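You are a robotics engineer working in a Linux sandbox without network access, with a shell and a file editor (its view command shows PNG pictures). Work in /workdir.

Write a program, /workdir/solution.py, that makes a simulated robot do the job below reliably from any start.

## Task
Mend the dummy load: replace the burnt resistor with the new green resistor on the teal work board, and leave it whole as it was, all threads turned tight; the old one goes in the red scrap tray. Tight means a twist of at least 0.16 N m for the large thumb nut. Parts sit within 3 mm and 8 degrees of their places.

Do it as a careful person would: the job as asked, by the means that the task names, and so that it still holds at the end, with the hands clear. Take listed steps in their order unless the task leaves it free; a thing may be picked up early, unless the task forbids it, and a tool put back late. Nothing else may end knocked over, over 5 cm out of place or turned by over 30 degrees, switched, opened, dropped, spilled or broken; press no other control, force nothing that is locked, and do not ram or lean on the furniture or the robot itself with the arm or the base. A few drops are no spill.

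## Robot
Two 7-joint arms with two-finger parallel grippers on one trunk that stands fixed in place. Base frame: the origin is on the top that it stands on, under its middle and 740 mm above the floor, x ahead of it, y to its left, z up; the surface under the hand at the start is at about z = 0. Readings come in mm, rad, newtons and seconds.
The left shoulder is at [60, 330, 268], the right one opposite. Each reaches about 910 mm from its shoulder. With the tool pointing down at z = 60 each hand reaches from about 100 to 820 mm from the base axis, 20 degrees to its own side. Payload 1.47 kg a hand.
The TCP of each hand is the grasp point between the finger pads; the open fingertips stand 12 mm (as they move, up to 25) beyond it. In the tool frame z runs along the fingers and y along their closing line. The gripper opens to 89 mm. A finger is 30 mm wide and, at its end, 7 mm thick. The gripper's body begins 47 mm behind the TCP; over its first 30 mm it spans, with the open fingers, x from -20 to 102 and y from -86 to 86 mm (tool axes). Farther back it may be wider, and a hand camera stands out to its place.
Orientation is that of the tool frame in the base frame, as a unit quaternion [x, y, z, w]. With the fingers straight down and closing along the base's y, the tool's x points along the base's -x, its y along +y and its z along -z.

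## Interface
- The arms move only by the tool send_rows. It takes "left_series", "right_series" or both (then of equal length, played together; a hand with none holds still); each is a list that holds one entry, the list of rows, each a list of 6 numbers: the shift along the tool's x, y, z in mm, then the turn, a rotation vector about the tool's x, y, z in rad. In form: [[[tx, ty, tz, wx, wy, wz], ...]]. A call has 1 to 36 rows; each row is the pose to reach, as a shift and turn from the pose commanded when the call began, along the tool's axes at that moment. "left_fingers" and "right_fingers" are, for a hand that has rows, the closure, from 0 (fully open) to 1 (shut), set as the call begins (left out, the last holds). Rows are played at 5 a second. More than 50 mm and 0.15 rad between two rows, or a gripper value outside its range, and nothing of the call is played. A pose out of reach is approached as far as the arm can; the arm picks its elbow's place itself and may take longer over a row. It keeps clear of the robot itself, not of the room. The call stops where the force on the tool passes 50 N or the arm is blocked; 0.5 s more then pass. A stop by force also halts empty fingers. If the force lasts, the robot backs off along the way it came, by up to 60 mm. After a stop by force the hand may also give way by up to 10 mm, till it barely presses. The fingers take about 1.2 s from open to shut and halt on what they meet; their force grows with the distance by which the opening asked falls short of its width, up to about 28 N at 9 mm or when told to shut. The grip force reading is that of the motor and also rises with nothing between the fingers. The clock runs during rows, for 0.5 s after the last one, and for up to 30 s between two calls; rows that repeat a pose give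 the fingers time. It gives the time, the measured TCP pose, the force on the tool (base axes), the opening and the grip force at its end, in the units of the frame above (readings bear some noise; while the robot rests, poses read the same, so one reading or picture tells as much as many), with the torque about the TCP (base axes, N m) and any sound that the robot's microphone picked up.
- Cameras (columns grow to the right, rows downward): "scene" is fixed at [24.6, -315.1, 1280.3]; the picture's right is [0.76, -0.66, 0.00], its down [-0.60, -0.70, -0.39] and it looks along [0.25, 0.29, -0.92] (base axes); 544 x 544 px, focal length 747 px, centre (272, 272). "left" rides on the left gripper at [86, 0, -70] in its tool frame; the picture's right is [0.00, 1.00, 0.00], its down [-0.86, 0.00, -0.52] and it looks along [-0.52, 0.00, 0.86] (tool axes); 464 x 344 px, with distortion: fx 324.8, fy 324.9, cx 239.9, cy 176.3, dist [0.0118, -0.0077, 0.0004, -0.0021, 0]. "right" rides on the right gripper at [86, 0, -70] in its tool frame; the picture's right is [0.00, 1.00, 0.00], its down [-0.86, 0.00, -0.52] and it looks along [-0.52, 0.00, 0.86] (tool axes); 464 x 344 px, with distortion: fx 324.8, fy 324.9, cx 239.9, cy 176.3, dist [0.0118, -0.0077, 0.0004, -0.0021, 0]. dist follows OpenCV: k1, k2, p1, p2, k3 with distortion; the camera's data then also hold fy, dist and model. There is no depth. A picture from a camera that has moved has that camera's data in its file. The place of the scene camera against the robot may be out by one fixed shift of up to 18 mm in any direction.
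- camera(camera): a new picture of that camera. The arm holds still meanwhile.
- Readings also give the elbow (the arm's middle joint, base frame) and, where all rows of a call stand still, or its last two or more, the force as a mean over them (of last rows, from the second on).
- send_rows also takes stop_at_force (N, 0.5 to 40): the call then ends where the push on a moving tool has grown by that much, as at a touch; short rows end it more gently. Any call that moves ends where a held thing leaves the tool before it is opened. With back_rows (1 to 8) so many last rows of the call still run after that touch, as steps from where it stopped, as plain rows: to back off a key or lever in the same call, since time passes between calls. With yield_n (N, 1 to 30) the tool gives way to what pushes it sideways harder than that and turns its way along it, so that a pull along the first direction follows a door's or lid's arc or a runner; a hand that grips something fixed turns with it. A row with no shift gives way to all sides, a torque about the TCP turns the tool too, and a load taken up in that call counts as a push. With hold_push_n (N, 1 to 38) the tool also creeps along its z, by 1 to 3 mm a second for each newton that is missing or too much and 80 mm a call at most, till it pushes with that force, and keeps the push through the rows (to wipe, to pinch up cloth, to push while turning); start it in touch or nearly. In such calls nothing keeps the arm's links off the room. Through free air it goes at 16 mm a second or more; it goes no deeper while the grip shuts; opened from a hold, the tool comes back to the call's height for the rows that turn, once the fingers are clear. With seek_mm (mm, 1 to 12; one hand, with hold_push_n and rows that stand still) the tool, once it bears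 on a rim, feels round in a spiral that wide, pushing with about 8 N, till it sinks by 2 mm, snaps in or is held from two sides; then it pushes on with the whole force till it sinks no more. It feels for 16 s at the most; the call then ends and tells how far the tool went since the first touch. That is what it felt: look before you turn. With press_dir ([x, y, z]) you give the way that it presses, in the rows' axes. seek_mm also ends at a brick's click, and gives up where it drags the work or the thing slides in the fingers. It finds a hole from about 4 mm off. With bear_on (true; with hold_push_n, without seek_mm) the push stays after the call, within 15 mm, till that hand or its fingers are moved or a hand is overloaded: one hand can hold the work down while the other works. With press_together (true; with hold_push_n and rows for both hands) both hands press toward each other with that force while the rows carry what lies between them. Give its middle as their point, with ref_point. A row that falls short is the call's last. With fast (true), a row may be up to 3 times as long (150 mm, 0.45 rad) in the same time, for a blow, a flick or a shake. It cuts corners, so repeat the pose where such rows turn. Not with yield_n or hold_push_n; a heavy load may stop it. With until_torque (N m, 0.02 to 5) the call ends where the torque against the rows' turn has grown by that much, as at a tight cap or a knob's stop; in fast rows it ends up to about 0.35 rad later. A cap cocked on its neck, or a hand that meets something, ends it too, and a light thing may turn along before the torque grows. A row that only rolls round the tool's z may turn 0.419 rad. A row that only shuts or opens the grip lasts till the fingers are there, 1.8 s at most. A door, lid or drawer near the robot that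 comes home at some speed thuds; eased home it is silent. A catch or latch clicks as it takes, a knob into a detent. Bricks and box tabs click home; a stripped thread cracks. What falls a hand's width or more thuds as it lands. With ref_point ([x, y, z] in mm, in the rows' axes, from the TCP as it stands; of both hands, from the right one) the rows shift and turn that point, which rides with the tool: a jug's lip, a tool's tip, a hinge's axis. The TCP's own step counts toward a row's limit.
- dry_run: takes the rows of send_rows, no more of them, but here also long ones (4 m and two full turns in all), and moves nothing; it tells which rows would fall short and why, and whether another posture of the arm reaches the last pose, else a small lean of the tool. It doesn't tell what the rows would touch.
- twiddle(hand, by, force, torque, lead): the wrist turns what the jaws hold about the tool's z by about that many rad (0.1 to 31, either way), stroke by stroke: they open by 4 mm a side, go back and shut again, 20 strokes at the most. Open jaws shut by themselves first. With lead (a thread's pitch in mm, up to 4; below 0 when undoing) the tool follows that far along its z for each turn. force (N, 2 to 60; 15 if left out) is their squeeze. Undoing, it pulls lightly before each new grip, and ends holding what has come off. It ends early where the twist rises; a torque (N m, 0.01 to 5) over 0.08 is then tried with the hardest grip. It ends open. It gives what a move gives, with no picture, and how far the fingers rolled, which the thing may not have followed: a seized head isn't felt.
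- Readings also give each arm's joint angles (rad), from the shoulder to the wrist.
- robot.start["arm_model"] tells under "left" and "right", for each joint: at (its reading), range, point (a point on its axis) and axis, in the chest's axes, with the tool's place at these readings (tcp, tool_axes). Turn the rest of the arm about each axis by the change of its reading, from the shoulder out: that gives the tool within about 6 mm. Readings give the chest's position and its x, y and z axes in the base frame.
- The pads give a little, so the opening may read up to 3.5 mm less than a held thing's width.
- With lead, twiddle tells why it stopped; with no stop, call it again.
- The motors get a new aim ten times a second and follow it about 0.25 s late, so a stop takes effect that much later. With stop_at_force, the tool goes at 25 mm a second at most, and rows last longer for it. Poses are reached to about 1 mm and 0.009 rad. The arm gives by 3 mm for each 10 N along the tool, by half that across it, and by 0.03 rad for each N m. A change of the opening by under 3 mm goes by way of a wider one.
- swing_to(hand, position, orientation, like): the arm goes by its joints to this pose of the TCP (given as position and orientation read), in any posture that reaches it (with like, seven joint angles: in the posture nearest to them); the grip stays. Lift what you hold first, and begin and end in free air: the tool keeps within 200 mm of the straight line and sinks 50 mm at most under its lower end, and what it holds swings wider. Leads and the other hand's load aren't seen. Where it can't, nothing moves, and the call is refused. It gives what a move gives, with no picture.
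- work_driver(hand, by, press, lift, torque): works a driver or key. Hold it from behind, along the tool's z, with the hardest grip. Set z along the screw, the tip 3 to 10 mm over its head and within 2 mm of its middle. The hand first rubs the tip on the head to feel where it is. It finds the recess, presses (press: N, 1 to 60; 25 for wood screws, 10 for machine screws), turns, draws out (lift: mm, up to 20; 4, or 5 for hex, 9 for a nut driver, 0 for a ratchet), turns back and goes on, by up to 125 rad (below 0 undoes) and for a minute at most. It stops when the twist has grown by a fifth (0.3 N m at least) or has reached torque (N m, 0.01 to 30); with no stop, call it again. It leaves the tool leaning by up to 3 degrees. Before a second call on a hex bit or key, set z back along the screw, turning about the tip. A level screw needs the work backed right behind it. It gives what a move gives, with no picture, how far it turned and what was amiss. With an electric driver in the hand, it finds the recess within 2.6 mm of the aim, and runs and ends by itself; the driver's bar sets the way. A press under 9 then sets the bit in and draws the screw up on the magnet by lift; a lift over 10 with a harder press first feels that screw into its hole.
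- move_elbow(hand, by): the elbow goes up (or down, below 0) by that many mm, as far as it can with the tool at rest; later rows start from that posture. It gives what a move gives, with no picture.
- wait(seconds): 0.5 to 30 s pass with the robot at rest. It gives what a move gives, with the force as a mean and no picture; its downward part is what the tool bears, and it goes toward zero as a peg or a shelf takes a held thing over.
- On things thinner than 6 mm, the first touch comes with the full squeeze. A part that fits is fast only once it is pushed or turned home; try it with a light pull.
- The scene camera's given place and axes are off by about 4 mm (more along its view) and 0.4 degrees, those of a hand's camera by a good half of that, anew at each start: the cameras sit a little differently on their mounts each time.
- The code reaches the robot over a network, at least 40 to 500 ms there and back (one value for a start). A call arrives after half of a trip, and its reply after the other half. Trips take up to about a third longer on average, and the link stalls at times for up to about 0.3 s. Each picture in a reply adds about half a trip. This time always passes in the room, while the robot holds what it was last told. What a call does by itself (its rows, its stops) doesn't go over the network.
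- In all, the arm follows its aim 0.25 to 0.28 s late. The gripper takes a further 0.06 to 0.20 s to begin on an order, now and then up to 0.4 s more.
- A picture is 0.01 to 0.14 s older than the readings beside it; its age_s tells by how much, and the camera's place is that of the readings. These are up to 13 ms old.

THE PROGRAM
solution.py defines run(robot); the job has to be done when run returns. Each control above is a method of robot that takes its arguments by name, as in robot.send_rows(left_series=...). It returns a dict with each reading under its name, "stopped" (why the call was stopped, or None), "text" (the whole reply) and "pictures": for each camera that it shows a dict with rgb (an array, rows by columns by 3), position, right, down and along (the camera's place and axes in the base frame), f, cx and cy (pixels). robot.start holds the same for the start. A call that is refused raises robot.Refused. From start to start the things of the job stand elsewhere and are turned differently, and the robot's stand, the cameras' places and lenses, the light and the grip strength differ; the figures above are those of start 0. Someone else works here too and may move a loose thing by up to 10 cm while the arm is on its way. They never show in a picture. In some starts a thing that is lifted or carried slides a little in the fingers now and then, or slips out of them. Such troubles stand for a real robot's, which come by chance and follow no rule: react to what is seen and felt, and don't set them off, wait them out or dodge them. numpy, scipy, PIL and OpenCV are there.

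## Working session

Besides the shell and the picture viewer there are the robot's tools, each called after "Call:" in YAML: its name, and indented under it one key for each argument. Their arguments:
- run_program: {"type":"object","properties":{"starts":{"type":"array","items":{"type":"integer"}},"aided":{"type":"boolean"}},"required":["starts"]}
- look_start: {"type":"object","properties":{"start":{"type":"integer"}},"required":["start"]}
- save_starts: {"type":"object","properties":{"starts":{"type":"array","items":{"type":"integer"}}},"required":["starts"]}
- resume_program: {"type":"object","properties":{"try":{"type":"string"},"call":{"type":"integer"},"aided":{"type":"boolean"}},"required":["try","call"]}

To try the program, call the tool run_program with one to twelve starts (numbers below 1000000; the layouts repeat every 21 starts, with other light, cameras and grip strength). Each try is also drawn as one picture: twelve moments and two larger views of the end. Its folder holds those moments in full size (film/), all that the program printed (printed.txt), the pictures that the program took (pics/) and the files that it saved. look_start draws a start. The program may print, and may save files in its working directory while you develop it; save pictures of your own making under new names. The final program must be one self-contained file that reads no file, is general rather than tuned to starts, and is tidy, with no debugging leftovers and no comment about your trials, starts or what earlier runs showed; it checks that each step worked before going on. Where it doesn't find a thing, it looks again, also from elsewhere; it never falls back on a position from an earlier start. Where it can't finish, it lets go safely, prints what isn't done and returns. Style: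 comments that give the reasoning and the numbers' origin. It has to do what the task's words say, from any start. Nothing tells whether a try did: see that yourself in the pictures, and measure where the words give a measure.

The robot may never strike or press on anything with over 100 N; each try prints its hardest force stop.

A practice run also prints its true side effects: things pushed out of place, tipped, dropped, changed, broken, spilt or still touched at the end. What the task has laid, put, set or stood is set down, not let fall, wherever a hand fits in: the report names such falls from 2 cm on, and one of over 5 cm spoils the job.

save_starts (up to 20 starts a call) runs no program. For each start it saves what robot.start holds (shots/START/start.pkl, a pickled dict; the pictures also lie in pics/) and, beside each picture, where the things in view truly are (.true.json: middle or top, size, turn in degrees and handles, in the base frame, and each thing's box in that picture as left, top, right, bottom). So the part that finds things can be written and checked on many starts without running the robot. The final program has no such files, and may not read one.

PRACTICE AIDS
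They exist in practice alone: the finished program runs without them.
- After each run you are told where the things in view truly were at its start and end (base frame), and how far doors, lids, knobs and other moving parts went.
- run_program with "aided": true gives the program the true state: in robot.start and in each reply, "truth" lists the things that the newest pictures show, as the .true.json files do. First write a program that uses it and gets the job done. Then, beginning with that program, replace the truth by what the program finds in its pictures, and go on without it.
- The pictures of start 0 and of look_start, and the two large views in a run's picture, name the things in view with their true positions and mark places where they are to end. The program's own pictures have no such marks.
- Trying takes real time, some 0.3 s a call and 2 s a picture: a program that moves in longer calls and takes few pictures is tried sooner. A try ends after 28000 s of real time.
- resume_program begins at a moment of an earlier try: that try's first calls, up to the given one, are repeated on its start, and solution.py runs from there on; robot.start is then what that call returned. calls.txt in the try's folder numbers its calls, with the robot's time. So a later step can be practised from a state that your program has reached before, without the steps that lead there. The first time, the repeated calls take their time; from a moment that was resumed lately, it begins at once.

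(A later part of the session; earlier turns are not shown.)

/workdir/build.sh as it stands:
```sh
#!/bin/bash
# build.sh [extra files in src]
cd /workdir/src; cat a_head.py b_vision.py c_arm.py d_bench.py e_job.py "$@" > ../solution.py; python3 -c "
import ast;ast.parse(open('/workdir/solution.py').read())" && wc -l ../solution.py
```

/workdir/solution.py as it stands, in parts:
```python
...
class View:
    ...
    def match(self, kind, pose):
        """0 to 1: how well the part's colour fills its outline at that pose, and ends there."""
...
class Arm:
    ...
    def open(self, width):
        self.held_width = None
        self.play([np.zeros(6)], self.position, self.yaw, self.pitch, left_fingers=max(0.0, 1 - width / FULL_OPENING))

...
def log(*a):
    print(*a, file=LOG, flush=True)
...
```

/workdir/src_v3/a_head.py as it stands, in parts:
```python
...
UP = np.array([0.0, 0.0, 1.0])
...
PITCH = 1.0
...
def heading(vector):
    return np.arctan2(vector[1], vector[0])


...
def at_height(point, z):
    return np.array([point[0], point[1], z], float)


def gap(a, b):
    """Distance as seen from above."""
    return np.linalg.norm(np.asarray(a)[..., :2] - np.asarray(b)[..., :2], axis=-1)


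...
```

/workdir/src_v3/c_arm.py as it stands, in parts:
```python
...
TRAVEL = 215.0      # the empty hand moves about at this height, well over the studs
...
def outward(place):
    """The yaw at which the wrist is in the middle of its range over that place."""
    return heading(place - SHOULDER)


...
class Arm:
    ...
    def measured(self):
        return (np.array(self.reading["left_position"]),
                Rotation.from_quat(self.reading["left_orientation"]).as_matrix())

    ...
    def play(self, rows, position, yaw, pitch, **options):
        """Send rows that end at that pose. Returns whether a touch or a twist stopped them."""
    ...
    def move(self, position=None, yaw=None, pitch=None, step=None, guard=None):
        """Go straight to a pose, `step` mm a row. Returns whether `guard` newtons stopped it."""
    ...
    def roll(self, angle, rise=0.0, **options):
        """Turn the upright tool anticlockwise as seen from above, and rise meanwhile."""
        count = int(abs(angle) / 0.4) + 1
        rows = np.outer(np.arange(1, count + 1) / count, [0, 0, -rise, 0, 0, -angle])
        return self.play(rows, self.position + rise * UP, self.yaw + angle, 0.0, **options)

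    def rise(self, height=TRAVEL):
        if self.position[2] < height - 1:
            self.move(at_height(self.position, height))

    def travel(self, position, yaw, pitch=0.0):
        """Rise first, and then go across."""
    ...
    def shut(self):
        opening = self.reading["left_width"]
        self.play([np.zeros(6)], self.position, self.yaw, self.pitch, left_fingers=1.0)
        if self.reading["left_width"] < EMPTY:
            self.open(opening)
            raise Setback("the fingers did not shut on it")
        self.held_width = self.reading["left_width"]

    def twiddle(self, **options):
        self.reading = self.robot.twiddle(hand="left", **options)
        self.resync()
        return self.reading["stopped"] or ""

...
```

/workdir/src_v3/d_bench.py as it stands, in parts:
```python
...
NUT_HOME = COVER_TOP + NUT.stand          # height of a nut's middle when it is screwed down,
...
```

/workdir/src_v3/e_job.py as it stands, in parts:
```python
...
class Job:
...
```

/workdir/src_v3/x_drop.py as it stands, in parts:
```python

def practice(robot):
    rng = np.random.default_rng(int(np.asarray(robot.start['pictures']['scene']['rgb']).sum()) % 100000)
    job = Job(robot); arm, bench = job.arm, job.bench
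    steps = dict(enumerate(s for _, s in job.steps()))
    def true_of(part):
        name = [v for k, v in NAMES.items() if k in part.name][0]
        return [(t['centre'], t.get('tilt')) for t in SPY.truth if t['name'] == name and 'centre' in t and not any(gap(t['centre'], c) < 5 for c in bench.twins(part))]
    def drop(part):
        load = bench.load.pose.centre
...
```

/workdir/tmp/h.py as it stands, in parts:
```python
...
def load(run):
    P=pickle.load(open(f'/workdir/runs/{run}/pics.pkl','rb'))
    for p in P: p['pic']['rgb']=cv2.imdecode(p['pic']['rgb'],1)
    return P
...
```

```bash
cd /workdir; cat runs/020_start49/printed.txt; grep -n -E "burnt|tray" runs/020_start49/log.txt | cut -c1-260 | tail -30; ls runs/020_start49/film
```

```text
The dummy load is mended, and the burnt resistor is in the scrap tray.
wall 1121 sim 818 pics 58
23:  cand scrap tray [] 
24:  cand scrap tray [] 
25:  cand scrap tray [('1.20/0.97', [218.2, -215.2, 35.0], [0.51, 0.86, 0.0])] err [ 1.2 -0.2  0. ] tilt 0
205:PIC 21 scrap_burnt>find>confirm
210:PIC 22 scrap_burnt>find>find>confirm
216:  grasp burnt resistor [364.5 -38.   65. ] [0.0, 0.0, 1.0] off [ 0.  0. 35.] yaw -90 pitch 0 w 19 False err [ 0.5 -0.   0. ] tilt 0
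217:== t378 reach_for burnt resistor
221:== t383 pick_up burnt resistor
225:PIC 23 scrap_burnt>put_in_tray>find>confirm
226:  cand scrap tray [('1.24/0.82', [218.3, -212.7, 35.0], [0.5, 0.86, 0.0]), ('1.24/0.82', [218.3, -212.7, 35.0], [-0.5, -0.86, 0.0])] err [1.3 2.3 0. ] tilt 0
230:PIC 24 scrap_burnt>put_in_tray>stays
231:  cand scrap tray [('1.10/0.79', [218.3, -212.9, 35.0], [-0.5, -0.86, 0.0]), ('1.10/0.74', [214.9, -218.6, 35.0], [0.5, 0.86, 0.0])] err [1.3 2.1 0. ] tilt 0
237:PIC 25 scrap_burnt>put_in_tray>find>confirm
238:  cand scrap tray [('1.15/0.79', [218.4, -212.7, 35.0], [-0.5, -0.87, 0.0]), ('1.15/0.79', [218.4, -212.7, 35.0], [0.5, 0.87, 0.0])] err [1.4 2.3 0. ] tilt 0
240:PIC 26 scrap_burnt>put_in_tray>find>confirm
241:  cand burnt resistor [('1.19/0.96', [218.9, -212.8, 45.0], [-0.0, 0.0, 1.0]), ('1.18/0.95', [218.8, -212.9, 45.0], [0.0, 0.0, 1.0]), ('0.97/0.38', [229.9, -24.5, 41.0], [0.0, 0.0, 1.0])] err [-0.1 -0.8  0. ] tilt 0
242:== t409 put_in_tray burnt resistor
244:PIC 27 scrap_burnt>find>confirm
474:  cand scrap tray [('1.15/0.79', [218.7, -212.9, 35.0], [-0.5, -0.86, 0.0]), ('1.15/0.79', [218.7, -212.9, 35.0], [0.5, 0.86, 0.0])] err [1.7 2.1 0. ] tilt 0
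479:  cand burnt resistor [('1.19/1.00', [218.6, -213.1, 45.0], [-0.0, 0.0, 1.0]), ('1.19/0.96', [218.6, -213.1, 45.0], [0.0, 0.0, 1.0]), ('0.88/0.35', [192.2, -275.1, 9.3], [-0.87, 0.5, 0.0])] err [-0.4 -1.1  0. ] tilt 0
00_0s.png
01_43s.png
02_68s.png
03_109s.png
04_138s.png
05_199s.png
06_252s.png
07_357s.png
08_442s.png
09_611s.png
10_721s.png
11_818s.png
```

View /workdir/runs/020_start49/film.png

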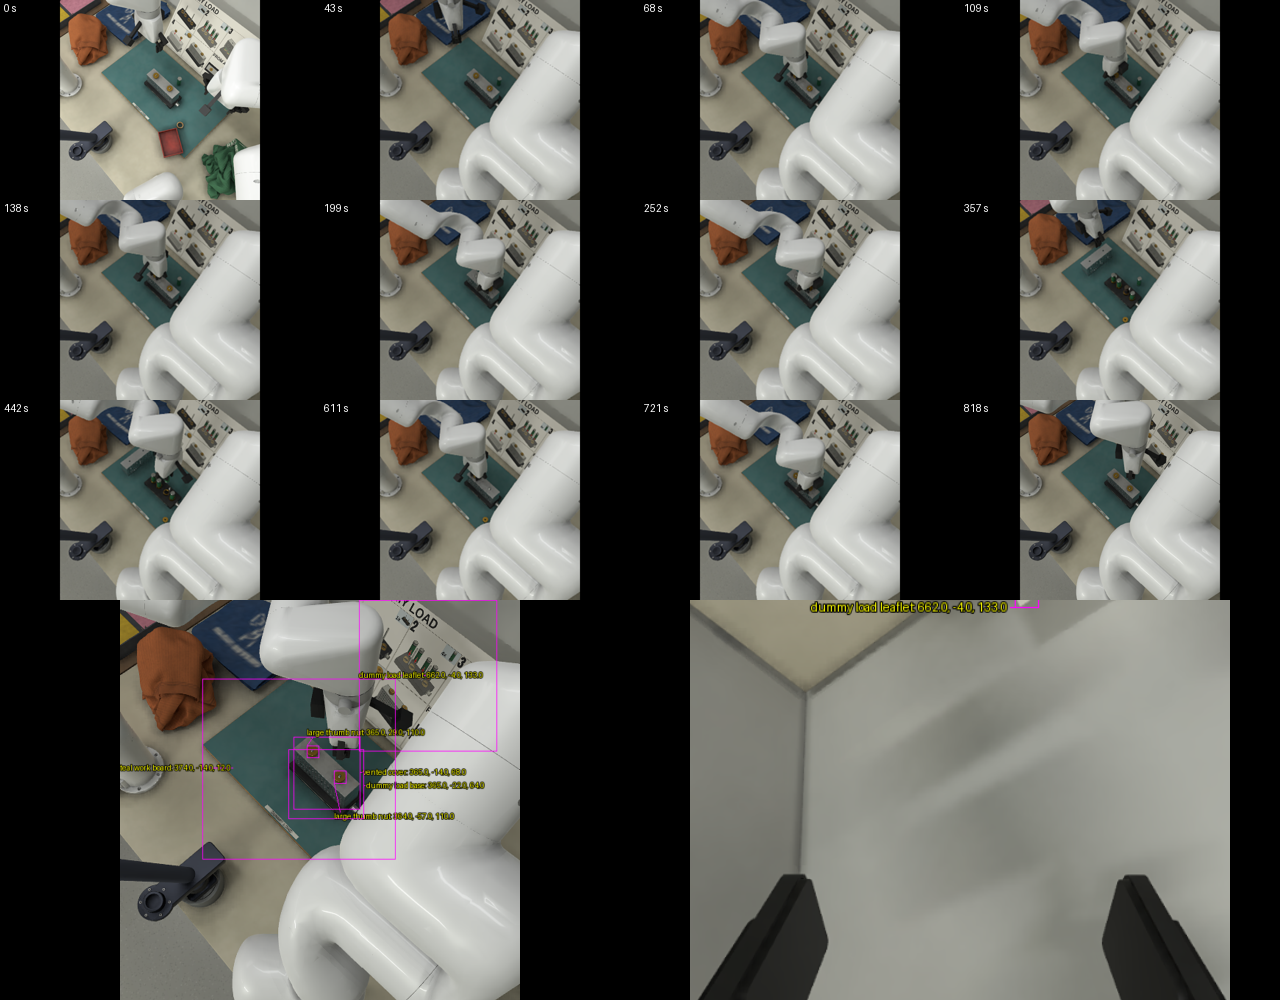

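```bash
cd /workdir; ls runs | cut -d_ -f1 | uniq -c | tr '\n' ' '; echo; python3 - <<'E'
import glob,re
for f in sorted(glob.glob('runs/*/log.txt')):
    sol=open(f.replace('log.txt','solution.py')).read()
    if 'def inject' in sol or 'def practice' in sol: continue
    L=open(f).read().split('\n')
    part=None
    for i,l in enumerate(L):
        m=re.match(r'== t\d+ reach_for (.*)',l)
        if m: part=m.group(1)
        if '!!' in l and 'slipped' in l and not ('!!' in L[i-1]):
            prev=[x for x in L[max(0,i-6):i] if x.startswith('#')]
            ps=[re.search(r' p (\[.*?\])',x).group(1) for x in prev]
            print(f.split('/')[1],part,l.split()[1],ps[-3:])
E
```

```text
      1 002       1 003       1 004       1 005       3 006      12 007      12 008       3 010      12 011       1 012       6 013       1 014       6 015       6 016       6 017       8 018       8 019      12 020 
011_start22 first nut pick_up ['[267.1  31.3  61. ]', '[266.1  30.1 178.4]', '[266.   30.1 178.2]']
011_start27 first nut lay_down ['[314.7  55.6 176.2]', '[267.4  33.1 176.5]', '[267.5  33.2 176.6]']
011_start37 second nut pick_up ['[467.2 -87.3  60.7]', '[466.  -87.1 177.9]', '[466.  -87.1 177.7]']
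013_start22 second nut lay_down ['[443.8  32.1 176.5]', '[443.6  32.  176.4]', '[443.6  32.1 176.5]']
013_start27 new resistor insert ['[ 328.6 -224.6  217.3]', '[ 329.  -224.1  217.5]', '[ 328.9 -223.8  217.4]']
013_start27 cover pick_up ['[379.6 228.6 105.3]', '[378.7 228.3 222.8]', '[378.7 228.3 222.8]']
013_start27 cover pick_up ['[380.2 227.4 104.9]', '[379.8 228.9 222. ]', '[379.8 228.9 221.8]']
013_start27 cover insert ['[384.8 232.8 223. ]', '[384.2 233.  221.8]', '[384.2 233.  221.9]']
013_start32 first nut lay_down ['[394.2 245.8 175.5]', '[393.8 245.6 176.6]', '[393.7 245.7 176.6]']
013_start37 cover pick_up ['[363.5 137.7 129.5]', '[364.3 136.  222.4]', '[364.3 136.  222.3]']
013_start37 burnt resistor pick_up ['[363.6 111.1 100.5]', '[363.6 111.1 100.6]', '[363.7 111.8 124.5]']
013_start37 new resistor insert ['[ 305.9 -136.8  216.7]', '[ 304.7 -136.7  216.9]', '[364.6 112.9 216.8]']
020_start44 cover lay_down ['[359.8 328.2 220.3]', '[361.5 328.  170.6]', '[361.7 328.  170.9]']
020_start44 new resistor pick_up ['[271.6 153.5 102.3]', '[269.7 152.9 217.7]', '[269.6 153.  217.7]']
020_start46 cover lay_down ['[380.7 233.  221.1]', '[381.5 233.5 117. ]', '[381.8 233.6 117.2]']
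020_start48 cover insert ['[378.  236.2 222.2]', '[377.1 235.6 221. ]', '[377.1 235.5 220.9]']
020_start48 first nut pick_up ['[ 255.2 -112.2   61.6]', '[ 254.7 -112.   178.3]', '[ 254.7 -112.   178.3]']
020_start51 cover insert ['[373.1 235.6 221.7]', '[371.5 234.  221. ]', '[371.9 233.5 220.9]']
020_start53 second nut lay_down ['[313.5  -6.8 165.1]', '[313.6  -6.8 174.4]', '[233.8  -6.  175. ]']
020_start53 burnt resistor put_in_tray ['[394.7  11.9 217.4]', '[ 342.3 -127.3  217.2]', '[ 346.5 -124.3  217.5]']
020_start53 first nut insert ['[ 219.  -206.2  177.5]', '[229.7 -27.3 176.9]', '[228.4 -28.2 176.7]']
020_start53 first nut pick_up ['[421.  275.8  39.1]', '[421.  276.   64.2]', '[420.9 275.6 181.2]']
```

```bash
cd /workdir; tail -5 runs/020_start49/calls.txt; grep -n twiddle runs/020_start4[2-9]/log.txt | cut -c1-420 | head -8
cat > src/x_torque.py <<'E'


def practice(robot):
    job = Job(robot); arm = job.arm
    for c in ([364.6, -57.0], [365.0, 29.0]):
        T = [t for t in robot.truth if t['name'] == 'large thumb nut']
        c = at_height(min(T, key=lambda t: gap(t['centre'], c))['centre'], NUT_HOME)
        arm.open(47); arm.travel(at_height(c, TRAVEL), outward(c)); arm.move(c + 18 * UP, guard=6); arm.shut()
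        zero = robot.wait(seconds=1.5)['left_wrist_torque'][2]
        out = []
        for k in range(22):
            arm.roll(0.02)
            out.append(round(robot.wait(seconds=0.5)['left_wrist_torque'][2] - zero, 2))
        print('undoing twist', out)
        arm.open(47); arm.rise()
E
./build.sh z_dev.py x_torque.py
```

```text
433 813.0 s camera
434 813.8 s dry_run
435 815.5 s send_rows
436 815.7 s camera
437 817.9 s send_rows
runs/020_start42/log.txt:387:#336 t601.1 twiddle {'hand': 'left', 'by': 6, 'torque': 0.35, 'lead': 1.0} p [363.9 129.4 130.3] yaw -29 q3 0.3 q7 0.0 F [-1.2 -0.1  0. ] Tz 0.03 w 39.3 ['fingers rolled: 0.785', 'strokes: 2', 'stopped: the twist at the wrist rose to the torque asked for']
runs/020_start42/log.txt:462:#403 t731.9 twiddle {'hand': 'left', 'by': 6, 'torque': 0.35, 'lead': 1.0} p [364.2  43.  130.2] yaw -56 q3 0.4 q7 -0.2 F [ 1.1 -0.2  0. ] Tz 0.01 w 38.0 ['fingers rolled: 0.192', 'strokes: 2', 'stopped: the twist at the wrist rose to the torque asked for']
runs/020_start43/log.txt:424:#374 t739.5 twiddle {'hand': 'left', 'by': 6, 'torque': 0.35, 'lead': 1.0} p [364.4  78.1 130.2] yaw -60 q3 0.3 q7 -0.4 F [ 0.6  0.2 -0.6] Tz -0.01 w 38.6 ['fingers rolled: 0.175', 'strokes: 2', 'stopped: the twist at the wrist rose to the torque asked for']
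runs/020_start43/log.txt:505:#446 t895.3 twiddle {'hand': 'left', 'by': 6, 'torque': 0.35, 'lead': 1.0} p [364.2  -7.1 130.2] yaw -56 q3 0.4 q7 -0.1 F [ 0.  -0.2  0.5] Tz -0.01 w 38.5 ['fingers rolled: 0.96', 'strokes: 2', 'stopped: the twist at the wrist rose to the torque asked for']
runs/020_start44/log.txt:588:#507 t971.9 twiddle {'hand': 'left', 'by': 6, 'torque': 0.35, 'lead': 1.0} p [364.2 179.2 131.2] yaw -26 q3 0.0 q7 -0.0 F [ 0.   0.6 -0.3] Tz 0.01 w 39.0 ['fingers rolled: 0.96', 'strokes: 2', 'stopped: the twist at the wrist rose to the torque asked for']
runs/020_start44/log.txt:663:#574 t1114.6 twiddle {'hand': 'left', 'by': 6, 'torque': 0.35, 'lead': 1.0} p [364.   93.7 128.5] yaw -30 q3 0.2 q7 0.1 F [-0.9 -0.4 -0.1] Tz 0.03 w 39.2 ['fingers rolled: 0.785', 'strokes: 2', 'stopped: the twist at the wrist rose to the torque asked for']
runs/020_start45/log.txt:379:#333 t570.5 twiddle {'hand': 'left', 'by': 6, 'torque': 0.35, 'lead': 1.0} p [364.3 178.8 130. ] yaw -32 q3 -0.0 q7 -0.1 F [-0.1  0.8 -0.5] Tz -0.02 w 38.3 ['fingers rolled: 0.977', 'strokes: 2', 'stopped: the twist at the wrist rose to the torque asked for']
runs/020_start45/log.txt:460:#405 t701.9 twiddle {'hand': 'left', 'by': 6, 'torque': 0.35, 'lead': 1.0} p [364.   92.7 130.8] yaw -29 q3 0.3 q7 0.1 F [-0.4 -0.2 -1.1] Tz -0.01 w 39.3 ['fingers rolled: 0.785', 'strokes: 2', 'stopped: the twist at the wrist rose to the torque asked for']
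1682 ../solution.py
```

Call:
resume_program:
  try: "020_start49"
  call: 437
  aided: true

```text
start 49: the program ran to its end; ended at 942 s after 103 calls; force stops 0; side effects: none; picture: runs/021_start49/film.png
truly, at the start (base frame, mm): green resistor middle [447.0, -40.0, 41.0], turned -38.0 degrees; vented cover middle [364.0, -14.0, 68.0], turned -90.0 degrees; large thumb nut middle [364.0, 29.0, 110.0], turned -90.0 degrees; large thumb nut middle [364.0, -57.0, 110.0], turned -90.0 degrees; red scrap tray top [217.0, -215.0, 13.0], turned -120.0 degrees; dummy load base middle [364.0, -22.0, 64.0], turned -90.0 degrees; teal work board middle [374.0, -14.0, 12.0], turned -90.0 degrees; red scrap tray middle [217.0, -215.0, 22.0], turned 60.0 degrees; green t-shirt middle [329.0, -468.0, 42.0], its own corners (two of the hem, then the upper outer ends) [[293.0, -347.0, 2.0], [195.0, -501.0, 11.0], [265.0, -526.0, 11.0], [343.0, -414.0, 1.0]], the middle of its top edge [277.0, -573.0, 8.0], 12% lying open; dummy load leaflet middle [662.0, -4.0, 133.0], turned -91.0 degrees
truly, at the end (base frame, mm): green resistor middle [364.0, -38.0, 65.0], turned -128.0 degrees; vented cover middle [365.0, -14.0, 68.0], turned -90.0 degrees; large thumb nut middle [364.0, 29.0, 110.0], turned -15.0 degrees; large thumb nut middle [364.0, -57.0, 110.0], turned -6.0 degrees; dummy load base middle [364.0, -22.0, 64.0], turned -90.0 degrees; teal work board middle [374.0, -14.0, 12.0], turned -90.0 degrees; dummy load leaflet middle [662.0, -4.0, 133.0], turned -91.0 degrees
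undoing twist [0.01, -0.11, -0.17, -0.17, -0.24, -0.22, -0.27, -0.17, -0.16, -0.1, -0.12, -0.17, -0.17, 0.0, -0.11, -0.13, -0.12, -0.09, -0.12, -0.08, -0.1, -0.07]
undoing twist [-0.18, -0.11, -0.12, -0.09, -0.17, -0.15, -0.15, -0.15, -0.11, -0.11, -0.03, -0.09, -0.13, -0.06, -0.04, -0.07, -0.11, -0.06, -0.06, -0.05, 0.03, -0.01]
wall 272 sim 942 pics 0
```

```bash
cd /workdir; python3 - <<'E'
import pickle,glob
for d in sorted(glob.glob('runs/020*')):
    P=pickle.load(open(d+'/pics.pkl','rb'))
    f=lambda p:[(t['centre'],t.get('turn'),t.get('yaw')) for t in p['truth'] if t['name']=='large thumb nut']
    print(d,f(P[3]),f(P[-1]))
print([t for t in P[-1]['truth'] if t['name']=='large thumb nut'])
E
grep -n "until_torque" runs/020_start49/log.txt | cut -c1-260;  grep -n -A14 "reach_for first nut" runs/020_start49/log.txt | head -24 | cut -c1-220
```

```text
runs/020_start42 [([364.0, 129.0, 110.0], None, -90.0), ([364.0, 43.0, 110.0], None, -90.0)] [([364.0, 130.0, 110.0], None, 38.0), ([364.0, 44.0, 110.0], None, 101.0)]
runs/020_start43 [([364.0, 79.0, 110.0], None, -90.0), ([364.0, -7.0, 110.0], None, -90.0)] [([364.0, 79.0, 110.0], None, 97.0), ([364.0, -7.0, 110.0], None, -33.0)]
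runs/020_start44 [([364.0, 179.0, 110.0], None, -90.0), ([364.0, 93.0, 110.0], None, -90.0)] [([364.0, 180.0, 110.0], None, 85.0), ([364.0, 94.0, 110.0], None, -9.0)]
runs/020_start45 [([364.0, 179.0, 110.0], None, -90.0), ([364.0, 93.0, 110.0], None, -90.0)] [([364.0, 179.0, 110.0], None, 82.0), ([364.0, 93.0, 110.0], None, -8.0)]
runs/020_start46 [([364.0, 79.0, 110.0], None, -90.0), ([364.0, -7.0, 110.0], None, -90.0)] [([364.0, 79.0, 110.0], None, 4.0), ([364.0, -7.0, 110.0], None, 60.0)]
runs/020_start47 [([364.0, 79.0, 110.0], None, -90.0), ([364.0, -7.0, 110.0], None, -90.0)] [([364.0, 79.0, 110.0], None, 8.0), ([364.0, -7.0, 110.0], None, -30.0)]
runs/020_start48 [([364.0, 79.0, 110.0], None, -90.0), ([364.0, -7.0, 110.0], None, -90.0)] [([364.0, 79.0, 110.0], None, -4.0), ([365.0, -7.0, 110.0], None, 62.0)]
runs/020_start49 [([364.0, 29.0, 110.0], None, -90.0), ([364.0, -57.0, 110.0], None, -90.0)] [([365.0, 29.0, 110.0], None, -31.0), ([364.0, -57.0, 110.0], None, -25.0)]
runs/020_start50 [([364.0, 79.0, 110.0], None, -90.0), ([364.0, -7.0, 110.0], None, -90.0)] [([364.0, 79.0, 110.0], None, -4.0), ([364.0, -7.0, 110.0], None, -30.0)]
runs/020_start51 [([364.0, 79.0, 110.0], None, -90.0), ([364.0, -7.0, 110.0], None, -90.0)] [([364.0, 79.0, 110.0], None, -8.0), ([364.0, -7.0, 110.0], None, -31.0)]
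runs/020_start52 [([314.0, 79.0, 110.0], None, -90.0), ([314.0, -7.0, 110.0], None, -90.0)] [([314.0, 79.0, 110.0], None, -79.0), ([314.0, -7.0, 110.0], None, -29.0)]
runs/020_start53 [([314.0, 79.0, 110.0], None, -90.0), ([314.0, -7.0, 110.0], None, -90.0)] [([314.0, 79.0, 110.0], None, 55.0), ([314.0, -7.0, 110.0], None, 127.0)]
[{'name': 'large thumb nut', 'centre': [314.0, 79.0, 110.0], 'size': [26.0, 26.0, 14.0], 'yaw': 55.0, 'tilt': 0, 'foot_top_z': [103.0, 117.0]}, {'name': 'large thumb nut', 'centre': [314.0, -7.0, 110.0], 'size': [26.0, 26.0, 14.0], 'yaw': 127.0, 'tilt': 0, 'foot_top_z': [103.0, 117.0]}]
355:#313 t555.0 send_rows {'until_torque': 0.1} p [364.1  29.2 134.5] yaw -180 q3 0.3 q7 -2.4 F [-1.6 -1.8 -0.7] Tz 0.05 w 25.9 
359:#317 t564.4 send_rows {'until_torque': 0.1} p [364.3  29.2 134.3] yaw -180 q3 0.3 q7 -2.4 F [-1.3 -2.   0. ] Tz 0.04 w 25.9 
363:#321 t573.5 send_rows {'until_torque': 0.1} p [364.3  29.4 133.1] yaw -180 q3 0.3 q7 -2.4 F [-3.3 -1.4  0. ] Tz 0.02 w 26.1 
367:#325 t583.4 send_rows {'until_torque': 0.1} p [364.5  29.3 132.6] yaw -179 q3 0.4 q7 -2.3 F [ 1.2 -0.9 -3.5] Tz -0.06 w 25.9 
371:#329 t593.3 send_rows {'until_torque': 0.1} p [364.8  29.6 132.2] yaw -180 q3 0.4 q7 -2.4 F [-0.2 -0.6  0.8] Tz 0.06 w 26.1 
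375:#333 t602.2 send_rows {'until_torque': 0.1} p [364.4  29.1 131.7] yaw -179 q3 0.4 q7 -2.3 F [-2.1  2.9  1.4] Tz 0.01 w 25.9 
379:#337 t611.1 send_rows {'until_torque': 0.1} p [363.5  29.1 130.9] yaw -180 q3 0.4 q7 -2.4 F [-2.7  0.1  0.8] Tz 0.01 w 25.8 
383:#341 t620.0 send_rows {'until_torque': 0.1} p [364.2  29.2 130.5] yaw -180 q3 0.4 q7 -2.3 F [-2.8 -0.1  2.8] Tz 0.04 w 26.0 
387:#345 t626.9 send_rows {'until_torque': 0.1} p [364.5  29.4 130.8] yaw 76 q3 0.4 q7 2.1 F [-0.2 -2.8  0.2] Tz 0.01 w 25.5 ['stopped in row 2 (left hand): the torque grew by the amount asked; the commanded pose is now the measured one']
430:#380 t698.2 send_rows {'until_torque': 0.1} p [364.3 -56.9 136.2] yaw 173 q3 0.3 q7 -2.3 F [ 0.8 -0.8  0.6] Tz -0.01 w 25.8 
434:#384 t707.3 send_rows {'until_torque': 0.1} p [363.5 -56.6 134.8] yaw 173 q3 0.3 q7 -2.3 F [-1.2 -3.   0.7] Tz 0.01 w 25.6 
438:#388 t716.2 send_rows {'until_torque': 0.1} p [364.  -57.  134.2] yaw 173 q3 0.3 q7 -2.3 F [-3.8  2.9  1.2] Tz 0.02 w 25.3 
442:#392 t725.5 send_rows {'until_torque': 0.1} p [364.3 -56.6 133.4] yaw 173 q3 0.3 q7 -2.3 F [-1.7 -2.   0.7] Tz 0.01 w 24.0 
446:#396 t734.5 send_rows {'until_torque': 0.1} p [364.5 -56.9 133.4] yaw 173 q3 0.3 q7 -2.3 F [-1.2 -2.5  0. ] Tz 0.01 w 24.1 
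450:#400 t743.6 send_rows {'until_torque': 0.1} p [364.6 -56.9 132.3] yaw 173 q3 0.3 q7 -2.3 F [1.3 2.8 2.3] Tz 0.02 w 24.1 
454:#404 t752.6 send_rows {'until_torque': 0.1} p [364.1 -56.7 131.4] yaw 173 q3 0.3 q7 -2.3 F [-4.3  0.8  0.2] Tz 0.03 w 23.8 
458:#408 t761.5 send_rows {'until_torque': 0.1} p [364.1 -56.9 130.5] yaw 173 q3 0.3 q7 -2.3 F [-1.6 -2.7  0.3] Tz -0.01 w 24.0 
462:#412 t768.9 send_rows {'until_torque': 0.1} p [364.7 -56.7 130.5] yaw 56 q3 -0.1 q7 1.9 F [-0.1  0.2 -0.6] Tz -0.09 w 24.0 ['stopped in row 3 (left hand): the torque grew by the amount asked; the commanded pose is now the measured one']
44:== t55 reach_for first nut
45-#32 t57.4 send_rows {} p [364.8  29.  131.4] yaw -180 q3 0.2 q7 -2.4 F [0.3 0.4 0.4] Tz 0.01 w 46.3 
46-#33 t59.1 send_rows {'left_fingers': 1.0} p [364.7  29.1 130.5] yaw -180 q3 0.2 q7 -2.4 F [-0.8  0.2  0.4] Tz 0.0 w 26.2 
47-#34 t62.3 send_rows {} p [364.   28.6 131.2] yaw 90 q3 0.2 q7 2.3 F [-1.2 -2.1 -0.4] Tz -0.04 w 26.2 
48-#35 t63.4 send_rows {'left_fingers': 0.6} p [364.9  29.2 132.4] yaw 90 q3 0.2 q7 2.3 F [ 0.   0.6 -0.1] Tz -0.04 w 36.1 
49-#36 t66.5 send_rows {} p [364.7  29.6 131.4] yaw -180 q3 0.2 q7 -2.4 F [-0.1 -0.3 -0.2] Tz 0.01 w 36.1 
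50-#37 t68.0 send_rows {'left_fingers': 1.0} p [364.6  29.2 131.9] yaw -180 q3 0.2 q7 -2.4 F [ 0.3 -3.2 -0.4] Tz -0.01 w 26.2 
51-#38 t71.2 send_rows {} p [363.9  28.6 132.7] yaw 90 q3 0.3 q7 2.3 F [ 0.3 -3.3  1.1] Tz -0.02 w 26.2 
52-#39 t72.5 send_rows {'left_fingers': 0.6} p [364.   30.  131.8] yaw 90 q3 0.3 q7 2.3 F [-0.3 -0.1  0.5] Tz 0.01 w 36.1 
53-#40 t75.8 send_rows {} p [364.1  29.2 131.9] yaw -179 q3 0.3 q7 -2.4 F [-0.2 -0.9 -0.3] Tz -0.03 w 36.1 
54-#41 t77.3 send_rows {'left_fingers': 1.0} p [364.1  29.1 132.2] yaw -179 q3 0.3 q7 -2.4 F [ 0.2  1.3 -0.2] Tz 0.01 w 26.0 
55-#42 t80.5 send_rows {} p [363.9  29.1 133.1] yaw 90 q3 0.3 q7 2.3 F [ 0.2 -0.2  0.7] Tz 0.03 w 26.0 
56-#43 t81.8 send_rows {'left_fingers': 0.6} p [363.9  29.1 133. ] yaw 90 q3 0.3 q7 2.3 F [0.  0.  0.8] Tz -0.01 w 35.9 
57-#44 t84.9 send_rows {} p [363.5  29.  132.5] yaw -179 q3 0.3 q7 -2.4 F [ 0.1 -0.3 -0.7] Tz -0.04 w 35.9 
58-#45 t86.4 send_rows {'left_fingers': 1.0} p [363.3  29.  132.5] yaw -179 q3 0.3 q7 -2.3 F [0.5 0.  1.1] Tz 0.0 w 26.0 
--
330:== t523 reach_for first nut
331-#294 t525.6 send_rows {'left_fingers': 1.0} p [ 380.3 -175.4   35.9] yaw -60 q3 0.2 q7 0.1 F [0.5 0.6 0.1] Tz -0.02 w 25.7 
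332-#295 t527.5 send_rows {'stop_at_force': 15} p [ 381.1 -174.6   62.8] yaw -60 q3 0.2 q7 0.1 F [-0.7 -0.5 -0.2] Tz 0.0 w 25.7 
333-#296 t529.5 send_rows {} p [ 381.1 -176.5  176.4] yaw -60 q3 0.2 q7 0.0 F [-0.2  0.1  0. ] Tz 0.0 w 25.7 
334-== t530 pick_up first nut
335-#297 t532.2 send_rows {} p [444.6  27.3 178.1] yaw -60 q3 0.2 q7 -0.4 F [ 0.2  0.4 -0.8] Tz 0.01 w 25.7 
336-#298 t533.9 send_rows {} p [366.   27.6 177.9] yaw -60 q3 0.2 q7 -0.3 F [ 0.2  0.5 -1. ] Tz 0.05 w 25.7 
337-PIC 43 screw_on>insert>measure_grip
```

```bash
cd /workdir; cat > src/x_torque.py <<'E'


def practice(robot):
    job = Job(robot); arm = job.arm
    def tz(n=5): return np.mean([robot.wait(seconds=0.5)['left_wrist_torque'][2] for _ in range(n)])
    def nut(c):
        T = robot.r.camera(camera='left')['truth']
        return min([t for t in T if t['name'] == 'large thumb nut'], key=lambda t: gap(t['centre'], c))['yaw']
    for c, sign in (([364.3, -57.0], -1), ([364.3, 29.0], 1)):
        c = at_height(c, NUT_HOME)
        arm.open(47); arm.travel(at_height(c, TRAVEL), outward(c)); arm.move(c + 18 * UP, guard=6)
        zero = tz(10); print('nut', nut(c)); arm.shut()
        out = []
        for k in range(14):
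            arm.roll(0.03 * sign)
            out.append((round(float(np.degrees(heading(arm.measured()[1][:, 0]))), 1), round(float(tz() - zero), 2), nut(c)))
        print('sign', sign, out)
        arm.open(47); arm.rise()
E
./build.sh z_dev.py x_torque.py
```

```text
1685 ../solution.py
```

Call:
resume_program:
  try: "020_start49"
  call: 437
  aided: true

```text
start 49: the program ran to its end; ended at 1075 s after 231 calls; force stops 0; side effects: none; picture: runs/022_start49/film.png
truly, at the start (base frame, mm): green resistor middle [447.0, -40.0, 41.0], turned -38.0 degrees; vented cover middle [364.0, -14.0, 68.0], turned -90.0 degrees; large thumb nut middle [364.0, 29.0, 110.0], turned -90.0 degrees; large thumb nut middle [364.0, -57.0, 110.0], turned -90.0 degrees; red scrap tray top [217.0, -215.0, 13.0], turned -120.0 degrees; dummy load base middle [364.0, -22.0, 64.0], turned -90.0 degrees; teal work board middle [374.0, -14.0, 12.0], turned -90.0 degrees; red scrap tray middle [217.0, -215.0, 22.0], turned 60.0 degrees; green t-shirt middle [329.0, -468.0, 42.0], its own corners (two of the hem, then the upper outer ends) [[293.0, -347.0, 2.0], [195.0, -501.0, 11.0], [265.0, -526.0, 11.0], [343.0, -414.0, 1.0]], the middle of its top edge [277.0, -573.0, 8.0], 12% lying open; dummy load leaflet middle [662.0, -4.0, 133.0], turned -91.0 degrees
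truly, at the end (base frame, mm): vented cover middle [365.0, -14.0, 68.0], turned -90.0 degrees; large thumb nut middle [364.0, 29.0, 110.0], turned -4.0 degrees; large thumb nut middle [364.0, -57.0, 110.0], turned -31.0 degrees; dummy load base middle [364.0, -22.0, 64.0], turned -90.0 degrees; teal work board middle [374.0, -14.0, 12.0], turned -90.0 degrees; dummy load leaflet middle [662.0, -4.0, 133.0], turned -91.0 degrees
nut -25.0
sign -1 [(-52.7, 0.14, -26.0), (-54.8, 0.14, -27.0), (-56.5, 0.18, -28.0), (-57.8, 0.14, -29.0), (-59.9, 0.17, -29.0), (-61.6, 0.15, -29.0), (-63.1, 0.14, -30.0), (-65.1, 0.08, -30.0), (-66.7, 0.21, -30.0), (-68.7, 0.06, -31.0), (-70.0, 0.09, -31.0), (-72.0, 0.06, -31.0), (-73.5, 0.04, -31.0), (-75.4, 0.05, -31.0)]
nut -31.0
sign 1 [(-43.7, -0.08, -30.0), (-41.9, -0.05, -28.0), (-40.1, -0.07, -26.0), (-38.1, -0.02, -24.0), (-36.5, -0.04, -22.0), (-34.6, -0.01, -20.0), (-33.0, -0.02, -18.0), (-31.1, -0.01, -16.0), (-29.3, -0.03, -14.0), (-27.7, -0.02, -12.0), (-25.9, -0.02, -10.0), (-24.2, -0.03, -8.0), (-22.5, -0.02, -6.0), (-20.6, -0.03, -4.0)]
wall 605 sim 1075 pics 0
```

```bash
cd /workdir; cat > src/x_torque.py <<'E'


def practice(robot):
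    job = Job(robot); arm = job.arm
    def tz(n=5): return np.mean([robot.wait(seconds=0.5)['left_wrist_torque'][2] for _ in range(n)])
    def nut(c):
        T = robot.r.camera(camera='left')['truth']
        return min([t for t in T if t['name'] == 'large thumb nut'], key=lambda t: gap(t['centre'], c))['yaw']
    def tw(c, **k):
        arm.move(c + 18 * UP, outward(c))
        s = arm.twiddle(by=6, lead=PITCH, **k)
        r = arm.reading
        print(k, 'nut', nut(c), 'rolled', r.get('fingers rolled'), r.get('strokes'), s, r.get('sound'), 'w', r['left_width'])
    c = at_height([364.3, -57.0], NUT_HOME)
    arm.open(47); arm.travel(at_height(c, TRAVEL), outward(c)); arm.move(c + 18 * UP, guard=6)
    print('nut', nut(c))
    for t in (0.35, 0.35, 0.5, 0.7): tw(c, torque=t)
    print(arm.reading['text'])
    arm.open(47); arm.rise()
    c = at_height([364.3, 29.0], NUT_HOME)
    arm.travel(at_height(c, TRAVEL), outward(c)); arm.move(c + 18 * UP, guard=6)
    print('nut', nut(c)); arm.shut(); arm.roll(1.5); arm.open(40); print('undone', nut(c))
    for t in (0.05, 0.1, 0.16, 0.2, 0.25, 0.3, 0.35, 0.45): tw(c, torque=t)
    arm.open(47); arm.rise()
E
./build.sh z_dev.py x_torque.py
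```

```text
1691 ../solution.py
```

Call:
resume_program:
  try: "020_start49"
  call: 437
  aided: true

```text
start 49: the program ran to its end; ended at 1119 s after 53 calls; force stops 0; side effects: none; picture: runs/023_start49/film.png
truly, at the start (base frame, mm): green resistor middle [447.0, -40.0, 41.0], turned -38.0 degrees; vented cover middle [364.0, -14.0, 68.0], turned -90.0 degrees; large thumb nut middle [364.0, 29.0, 110.0], turned -90.0 degrees; large thumb nut middle [364.0, -57.0, 110.0], turned -90.0 degrees; red scrap tray top [217.0, -215.0, 13.0], turned -120.0 degrees; dummy load base middle [364.0, -22.0, 64.0], turned -90.0 degrees; teal work board middle [374.0, -14.0, 12.0], turned -90.0 degrees; red scrap tray middle [217.0, -215.0, 22.0], turned 60.0 degrees; green t-shirt middle [329.0, -468.0, 42.0], its own corners (two of the hem, then the upper outer ends) [[293.0, -347.0, 2.0], [195.0, -501.0, 11.0], [265.0, -526.0, 11.0], [343.0, -414.0, 1.0]], the middle of its top edge [277.0, -573.0, 8.0], 12% lying open; dummy load leaflet middle [662.0, -4.0, 133.0], turned -91.0 degrees
truly, at the end (base frame, mm): vented cover middle [365.0, -14.0, 68.0], turned -90.0 degrees; large thumb nut middle [365.0, 29.0, 110.0], turned -39.0 degrees; large thumb nut middle [364.0, -57.0, 110.0], turned -33.0 degrees; dummy load base middle [364.0, -22.0, 64.0], turned -90.0 degrees; teal work board middle [374.0, -14.0, 12.0], turned -90.0 degrees; dummy load leaflet middle [662.0, -4.0, 133.0], turned -91.0 degrees
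nut -25.0
{'torque': 0.35} nut -30.0 rolled 2.862 6 the twist at the wrist rose to the torque asked for None w 37.9
{'torque': 0.35} nut -30.0 rolled 0.017 2 the twist at the wrist rose to the torque asked for None w 37.2
{'torque': 0.5} nut -31.0 rolled 5.934 5 it turns too hard, or the strokes slip, at about 0.31 N m None w 36.6
{'torque': 0.7} nut -33.0 rolled 4.433 4 it turns too hard, or the strokes slip, at about 0.47 N m None w 36.6
time_s: 954.3
left_position: [365.3, -56.4, 130.2]
left_orientation: [-0.166, 0.986, 0.0, -0.001]
left_wrist_force: [0.3, 0.3, 0.2]
left_mean force: [0.09, 0.11, 0.14]
left_wrist_torque: [-0.02, -0.01, 0.01]
left_width: 36.6
left_gripper_force: 0.0
left_joint angles: [0.344, 0.232, 0.581, 2.096, -0.166, 0.857, -1.787]
left_elbow: [152.3, 267.8, 542.3]
right_position: [550.7, -279.6, 626.2]
right_orientation: [0.273, 0.933, 0.047, 0.23]
right_wrist_force: [-0.1, 0.5, -0.2]
right_mean force: [0.05, -0.07, -0.02]
right_wrist_torque: [0.02, -0.01, 0.0]
right_width: 88.9
right_gripper_force: 0.1
right_joint angles: [0.77, 0.096, -0.709, 0.902, -0.012, 1.698, -2.498]
right_elbow: [130.5, -309.2, 555.7]
chest position: [-0.0, 0.2, 268.0]
chest axes: [[1.0, 0.0, 0.0], [0.0, 1.0, 0.0], [0.0, 0.0, 1.0]]
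fingers rolled: 4.433
strokes: 4
stopped: it turns too hard, or the strokes slip, at about 0.47 N m
nut -31.0
undone 55.0
{'torque': 0.05} nut 4.0 rolled 1.117 3 the twist at the wrist rose to the torque asked for None w 38.2
{'torque': 0.1} nut -16.0 rolled 0.209 2 the twist at the wrist rose to the torque asked for None w 39.0
{'torque': 0.16} nut -30.0 rolled 0.035 2 the twist at the wrist rose to the torque asked for None w 37.4
{'torque': 0.2} nut -31.0 rolled 0.035 2 the twist at the wrist rose to the torque asked for None w 38.5
{'torque': 0.25} nut -34.0 rolled 0.017 2 the twist at the wrist rose to the torque asked for None w 38.5
{'torque': 0.3} nut -36.0 rolled 0.192 2 the twist at the wrist rose to the torque asked for None w 38.5
{'torque': 0.35} nut -37.0 rolled 0.192 2 the twist at the wrist rose to the torque asked for None w 39.2
{'torque': 0.45} nut -39.0 rolled 6.004 5  None w 38.9
wall 526 sim 1119 pics 0
```

```bash
cd /workdir; sed -n 28,36p runs/020_start49/calls.txt; cat > src/x_torque.py <<'E'


def practice(robot):
    job = Job(robot); arm = job.arm
    def nut(c):
        T = robot.r.camera(camera='left')['truth']
        return min([t for t in T if t['name'] == 'large thumb nut'], key=lambda t: gap(t['centre'], c))['yaw']
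    def tw(c, **k):
        arm.move(c + 18 * UP, outward(c))
        s = arm.twiddle(by=6, lead=PITCH, **k)
        r = arm.reading
        print(k, 'nut', nut(c), 'rolled', r.get('fingers rolled'), r.get('strokes'), s[:30], r.get('sound'))
    def slow(c, sign, t, n=15, d=0.02):
        y = arm.yaw
        rows = np.outer(np.arange(1, n + 1), [0, 0, 0, 0, 0, -sign * d])
        s = arm.play(rows, arm.position, arm.yaw + sign * d * n, 0.0, until_torque=t)
        print('slow', sign, t, 'stopped', s, 'hand %.1f' % np.degrees(arm.yaw - y), 'Tz', arm.reading['left_wrist_torque'][2], 'nut', nut(c))
        arm.open(36); arm.shut()
    c = at_height([364.3, 29.0], NUT_HOME)
    arm.open(47); arm.travel(at_height(c, TRAVEL), outward(c)); arm.move(c + 18 * UP, guard=6)
    print('nut', nut(c))
    for t in (0.1, 0.16, 0.2, 0.25, 0.3, 0.35, 0.45): tw(c, torque=t)
    arm.open(47); arm.rise()
    c = at_height([364.3, -57.0], NUT_HOME)
    arm.travel(at_height(c, TRAVEL), outward(c)); arm.move(c + 18 * UP, guard=6)
    print('nut', nut(c)); arm.shut()
    for t in (0.08, 0.12, 0.16, 0.2, 0.25, 0.3): slow(c, -1, t)
    for t in (0.08, 0.12, 0.16, 0.2, 0.25): slow(c, 1, t)
    arm.open(47); arm.rise()
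E
./build.sh z_dev.py x_torque.py
```

```text
28 52.1 s send_rows
29 52.3 s camera
30 54.7 s send_rows
31 54.9 s camera
32 57.4 s send_rows
33 59.1 s send_rows
34 62.3 s send_rows
35 63.4 s send_rows
36 66.5 s send_rows
1696 ../solution.py
```

Call:
resume_program:
  try: "020_start49"
  call: 31
  aided: true

```text
start 49: the program ran to its end; ended at 235 s after 80 calls; force stops 0; side effects: none; picture: runs/024_start49/film.png
truly, at the start (base frame, mm): green resistor middle [447.0, -40.0, 41.0], turned -38.0 degrees; vented cover middle [364.0, -14.0, 68.0], turned -90.0 degrees; large thumb nut middle [364.0, 29.0, 110.0], turned -90.0 degrees; large thumb nut middle [364.0, -57.0, 110.0], turned -90.0 degrees; red scrap tray top [217.0, -215.0, 13.0], turned -120.0 degrees; dummy load base middle [364.0, -22.0, 64.0], turned -90.0 degrees; teal work board middle [374.0, -14.0, 12.0], turned -90.0 degrees; red scrap tray middle [217.0, -215.0, 22.0], turned 60.0 degrees; green t-shirt middle [329.0, -468.0, 42.0], its own corners (two of the hem, then the upper outer ends) [[293.0, -347.0, 2.0], [195.0, -501.0, 11.0], [265.0, -526.0, 11.0], [343.0, -414.0, 1.0]], the middle of its top edge [277.0, -573.0, 8.0], 12% lying open; dummy load leaflet middle [662.0, -4.0, 133.0], turned -91.0 degrees
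truly, at the end (base frame, mm): green resistor middle [447.0, -40.0, 41.0], turned -38.0 degrees; vented cover middle [364.0, -14.0, 68.0], turned -90.0 degrees; large thumb nut middle [364.0, 29.0, 110.0], turned -120.0 degrees; large thumb nut middle [364.0, -57.0, 110.0], turned -113.0 degrees; dummy load base middle [364.0, -22.0, 64.0], turned -90.0 degrees; teal work board middle [374.0, -14.0, 12.0], turned -90.0 degrees; dummy load leaflet middle [662.0, -4.0, 133.0], turned -91.0 degrees
nut -90.0
{'torque': 0.1} nut -99.0 rolled 0.035 2 the twist at the wrist rose to None
{'torque': 0.16} nut -112.0 rolled 0.017 2 the twist at the wrist rose to None
{'torque': 0.2} nut -114.0 rolled 0.017 2 the twist at the wrist rose to None
{'torque': 0.25} nut -115.0 rolled 0.017 2 the twist at the wrist rose to None
{'torque': 0.3} nut -118.0 rolled 0.017 2 the twist at the wrist rose to None
{'torque': 0.35} nut -120.0 rolled 0.017 2 the twist at the wrist rose to None
{'torque': 0.45} nut -120.0 rolled 0.175 2 the twist at the wrist rose to None
nut -90.0
slow -1 0.08 stopped True hand -5.8 Tz -0.08 nut -96.0
slow -1 0.12 stopped True hand -4.4 Tz -0.07 nut -100.0
slow -1 0.16 stopped True hand -16.9 Tz 0.02 nut -103.0
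slow -1 0.2 stopped True hand -4.3 Tz -0.07 nut -106.0
slow -1 0.25 stopped True hand -8.9 Tz 0.01 nut -114.0
slow -1 0.3 stopped True hand -0.3 Tz -0.11 nut -114.0
slow 1 0.08 stopped True hand 0.3 Tz 0.08 nut -114.0
slow 1 0.12 stopped True hand 0.3 Tz 0.06 nut -114.0
slow 1 0.16 stopped True hand 0.6 Tz 0.28 nut -114.0
slow 1 0.2 stopped True hand -0.1 Tz 0.28 nut -114.0
slow 1 0.25 stopped True hand 0.2 Tz 0.29 nut -113.0
wall 388 sim 235 pics 0
```

```bash
cd /workdir; cat > src/x_torque.py <<'E'


def practice(robot):
    job = Job(robot); arm = job.arm
    def nut(c):
        T = robot.r.camera(camera='left')['truth']
        return min([t for t in T if t['name'] == 'large thumb nut'], key=lambda t: gap(t['centre'], c))['yaw']
    def tz(n=3): return [robot.wait(seconds=0.5)['left_wrist_torque'][2] for _ in range(n)]
    c = at_height([364.3, 29.0], NUT_HOME)
    arm.open(47); arm.travel(at_height(c, TRAVEL), outward(c)); arm.move(c + 18 * UP, guard=6)
    print('nut', nut(c), 'zero', tz(6))
    # the twist against the hand's angle, over more than one flat
    arm.shut(); print('shut', arm.held_width, tz())
    for k in range(24):
        arm.roll(-0.05)
        first = arm.reading['left_wrist_torque'][2]
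        print('hand %.0f' % np.degrees(arm.yaw), first, tz(2), 'w', arm.reading['left_width'], nut(c) if k % 2 else '', arm.reading.get('sound') or '')
    arm.open(36); print('open', nut(c))
    arm.open(47); arm.rise()
E
./build.sh z_dev.py x_torque.py
```

```text
1686 ../solution.py
```

Call:
resume_program:
  try: "020_start49"
  call: 437
  aided: true

```text
start 49: the program ran to its end; ended at 929 s after 103 calls; force stops 0; side effects: none; picture: runs/025_start49/film.png
truly, at the start (base frame, mm): green resistor middle [447.0, -40.0, 41.0], turned -38.0 degrees; vented cover middle [364.0, -14.0, 68.0], turned -90.0 degrees; large thumb nut middle [364.0, 29.0, 110.0], turned -90.0 degrees; large thumb nut middle [364.0, -57.0, 110.0], turned -90.0 degrees; red scrap tray top [217.0, -215.0, 13.0], turned -120.0 degrees; dummy load base middle [364.0, -22.0, 64.0], turned -90.0 degrees; teal work board middle [374.0, -14.0, 12.0], turned -90.0 degrees; red scrap tray middle [217.0, -215.0, 22.0], turned 60.0 degrees; green t-shirt middle [329.0, -468.0, 42.0], its own corners (two of the hem, then the upper outer ends) [[293.0, -347.0, 2.0], [195.0, -501.0, 11.0], [265.0, -526.0, 11.0], [343.0, -414.0, 1.0]], the middle of its top edge [277.0, -573.0, 8.0], 12% lying open; dummy load leaflet middle [662.0, -4.0, 133.0], turned -91.0 degrees
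truly, at the end (base frame, mm): vented cover middle [365.0, -14.0, 68.0], turned -90.0 degrees; large thumb nut middle [364.0, 29.0, 110.0], turned -39.0 degrees; large thumb nut middle [364.0, -57.0, 110.0], turned -26.0 degrees; dummy load base middle [364.0, -22.0, 64.0], turned -90.0 degrees; teal work board middle [374.0, -14.0, 12.0], turned -90.0 degrees; dummy load leaflet middle [662.0, -4.0, 133.0], turned -91.0 degrees
nut -31.0 zero [-0.06, 0.04, 0.03, 0.01, 0.03, -0.02]
shut 25.1 [0.05, 0.04, 0.0]
hand -48 -0.04 [-0.06, -0.03] w 24.7  
hand -50 -0.06 [-0.18, -0.05] w 24.4 -30.0 
hand -53 0.27 [0.23, 0.09] w 24.0  
hand -56 0.42 [0.15, 0.16] w 24.0 -32.0 
hand -59 0.44 [0.26, 0.23] w 24.1  
hand -62 0.39 [0.25, 0.18] w 24.7 -35.0 
hand -65 0.33 [0.14, 0.19] w 24.7  
hand -68 0.33 [0.16, 0.06] w 25.2 -36.0 
hand -70 0.33 [0.17, 0.18] w 25.7  
hand -73 0.32 [0.22, 0.15] w 25.7 -36.0 
hand -76 0.29 [0.14, 0.11] w 25.7  
hand -79 0.25 [0.1, 0.15] w 25.8 -37.0 
hand -82 0.19 [0.19, 0.08] w 25.8  
hand -85 0.18 [0.17, 0.01] w 25.8 -37.0 
hand -88 0.14 [0.16, 0.08] w 25.8  
hand -91 0.06 [0.05, 0.04] w 25.5 -37.0 
hand -93 0.11 [0.03, -0.03] w 25.5  
hand -96 0.07 [-0.01, -0.1] w 25.2 -37.0 
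hand -99 -0.02 [0.0, -0.05] w 24.5  
hand -102 -0.04 [-0.04, 0.07] w 24.6 -37.0 
hand -105 0.24 [0.17, 0.12] w 24.0  
hand -108 0.49 [0.32, 0.18] w 24.5 -38.0 
hand -111 0.45 [0.33, 0.15] w 24.8  
hand -113 0.36 [0.24, 0.17] w 24.8 -39.0 
open -39.0
wall 271 sim 928 pics 0
```

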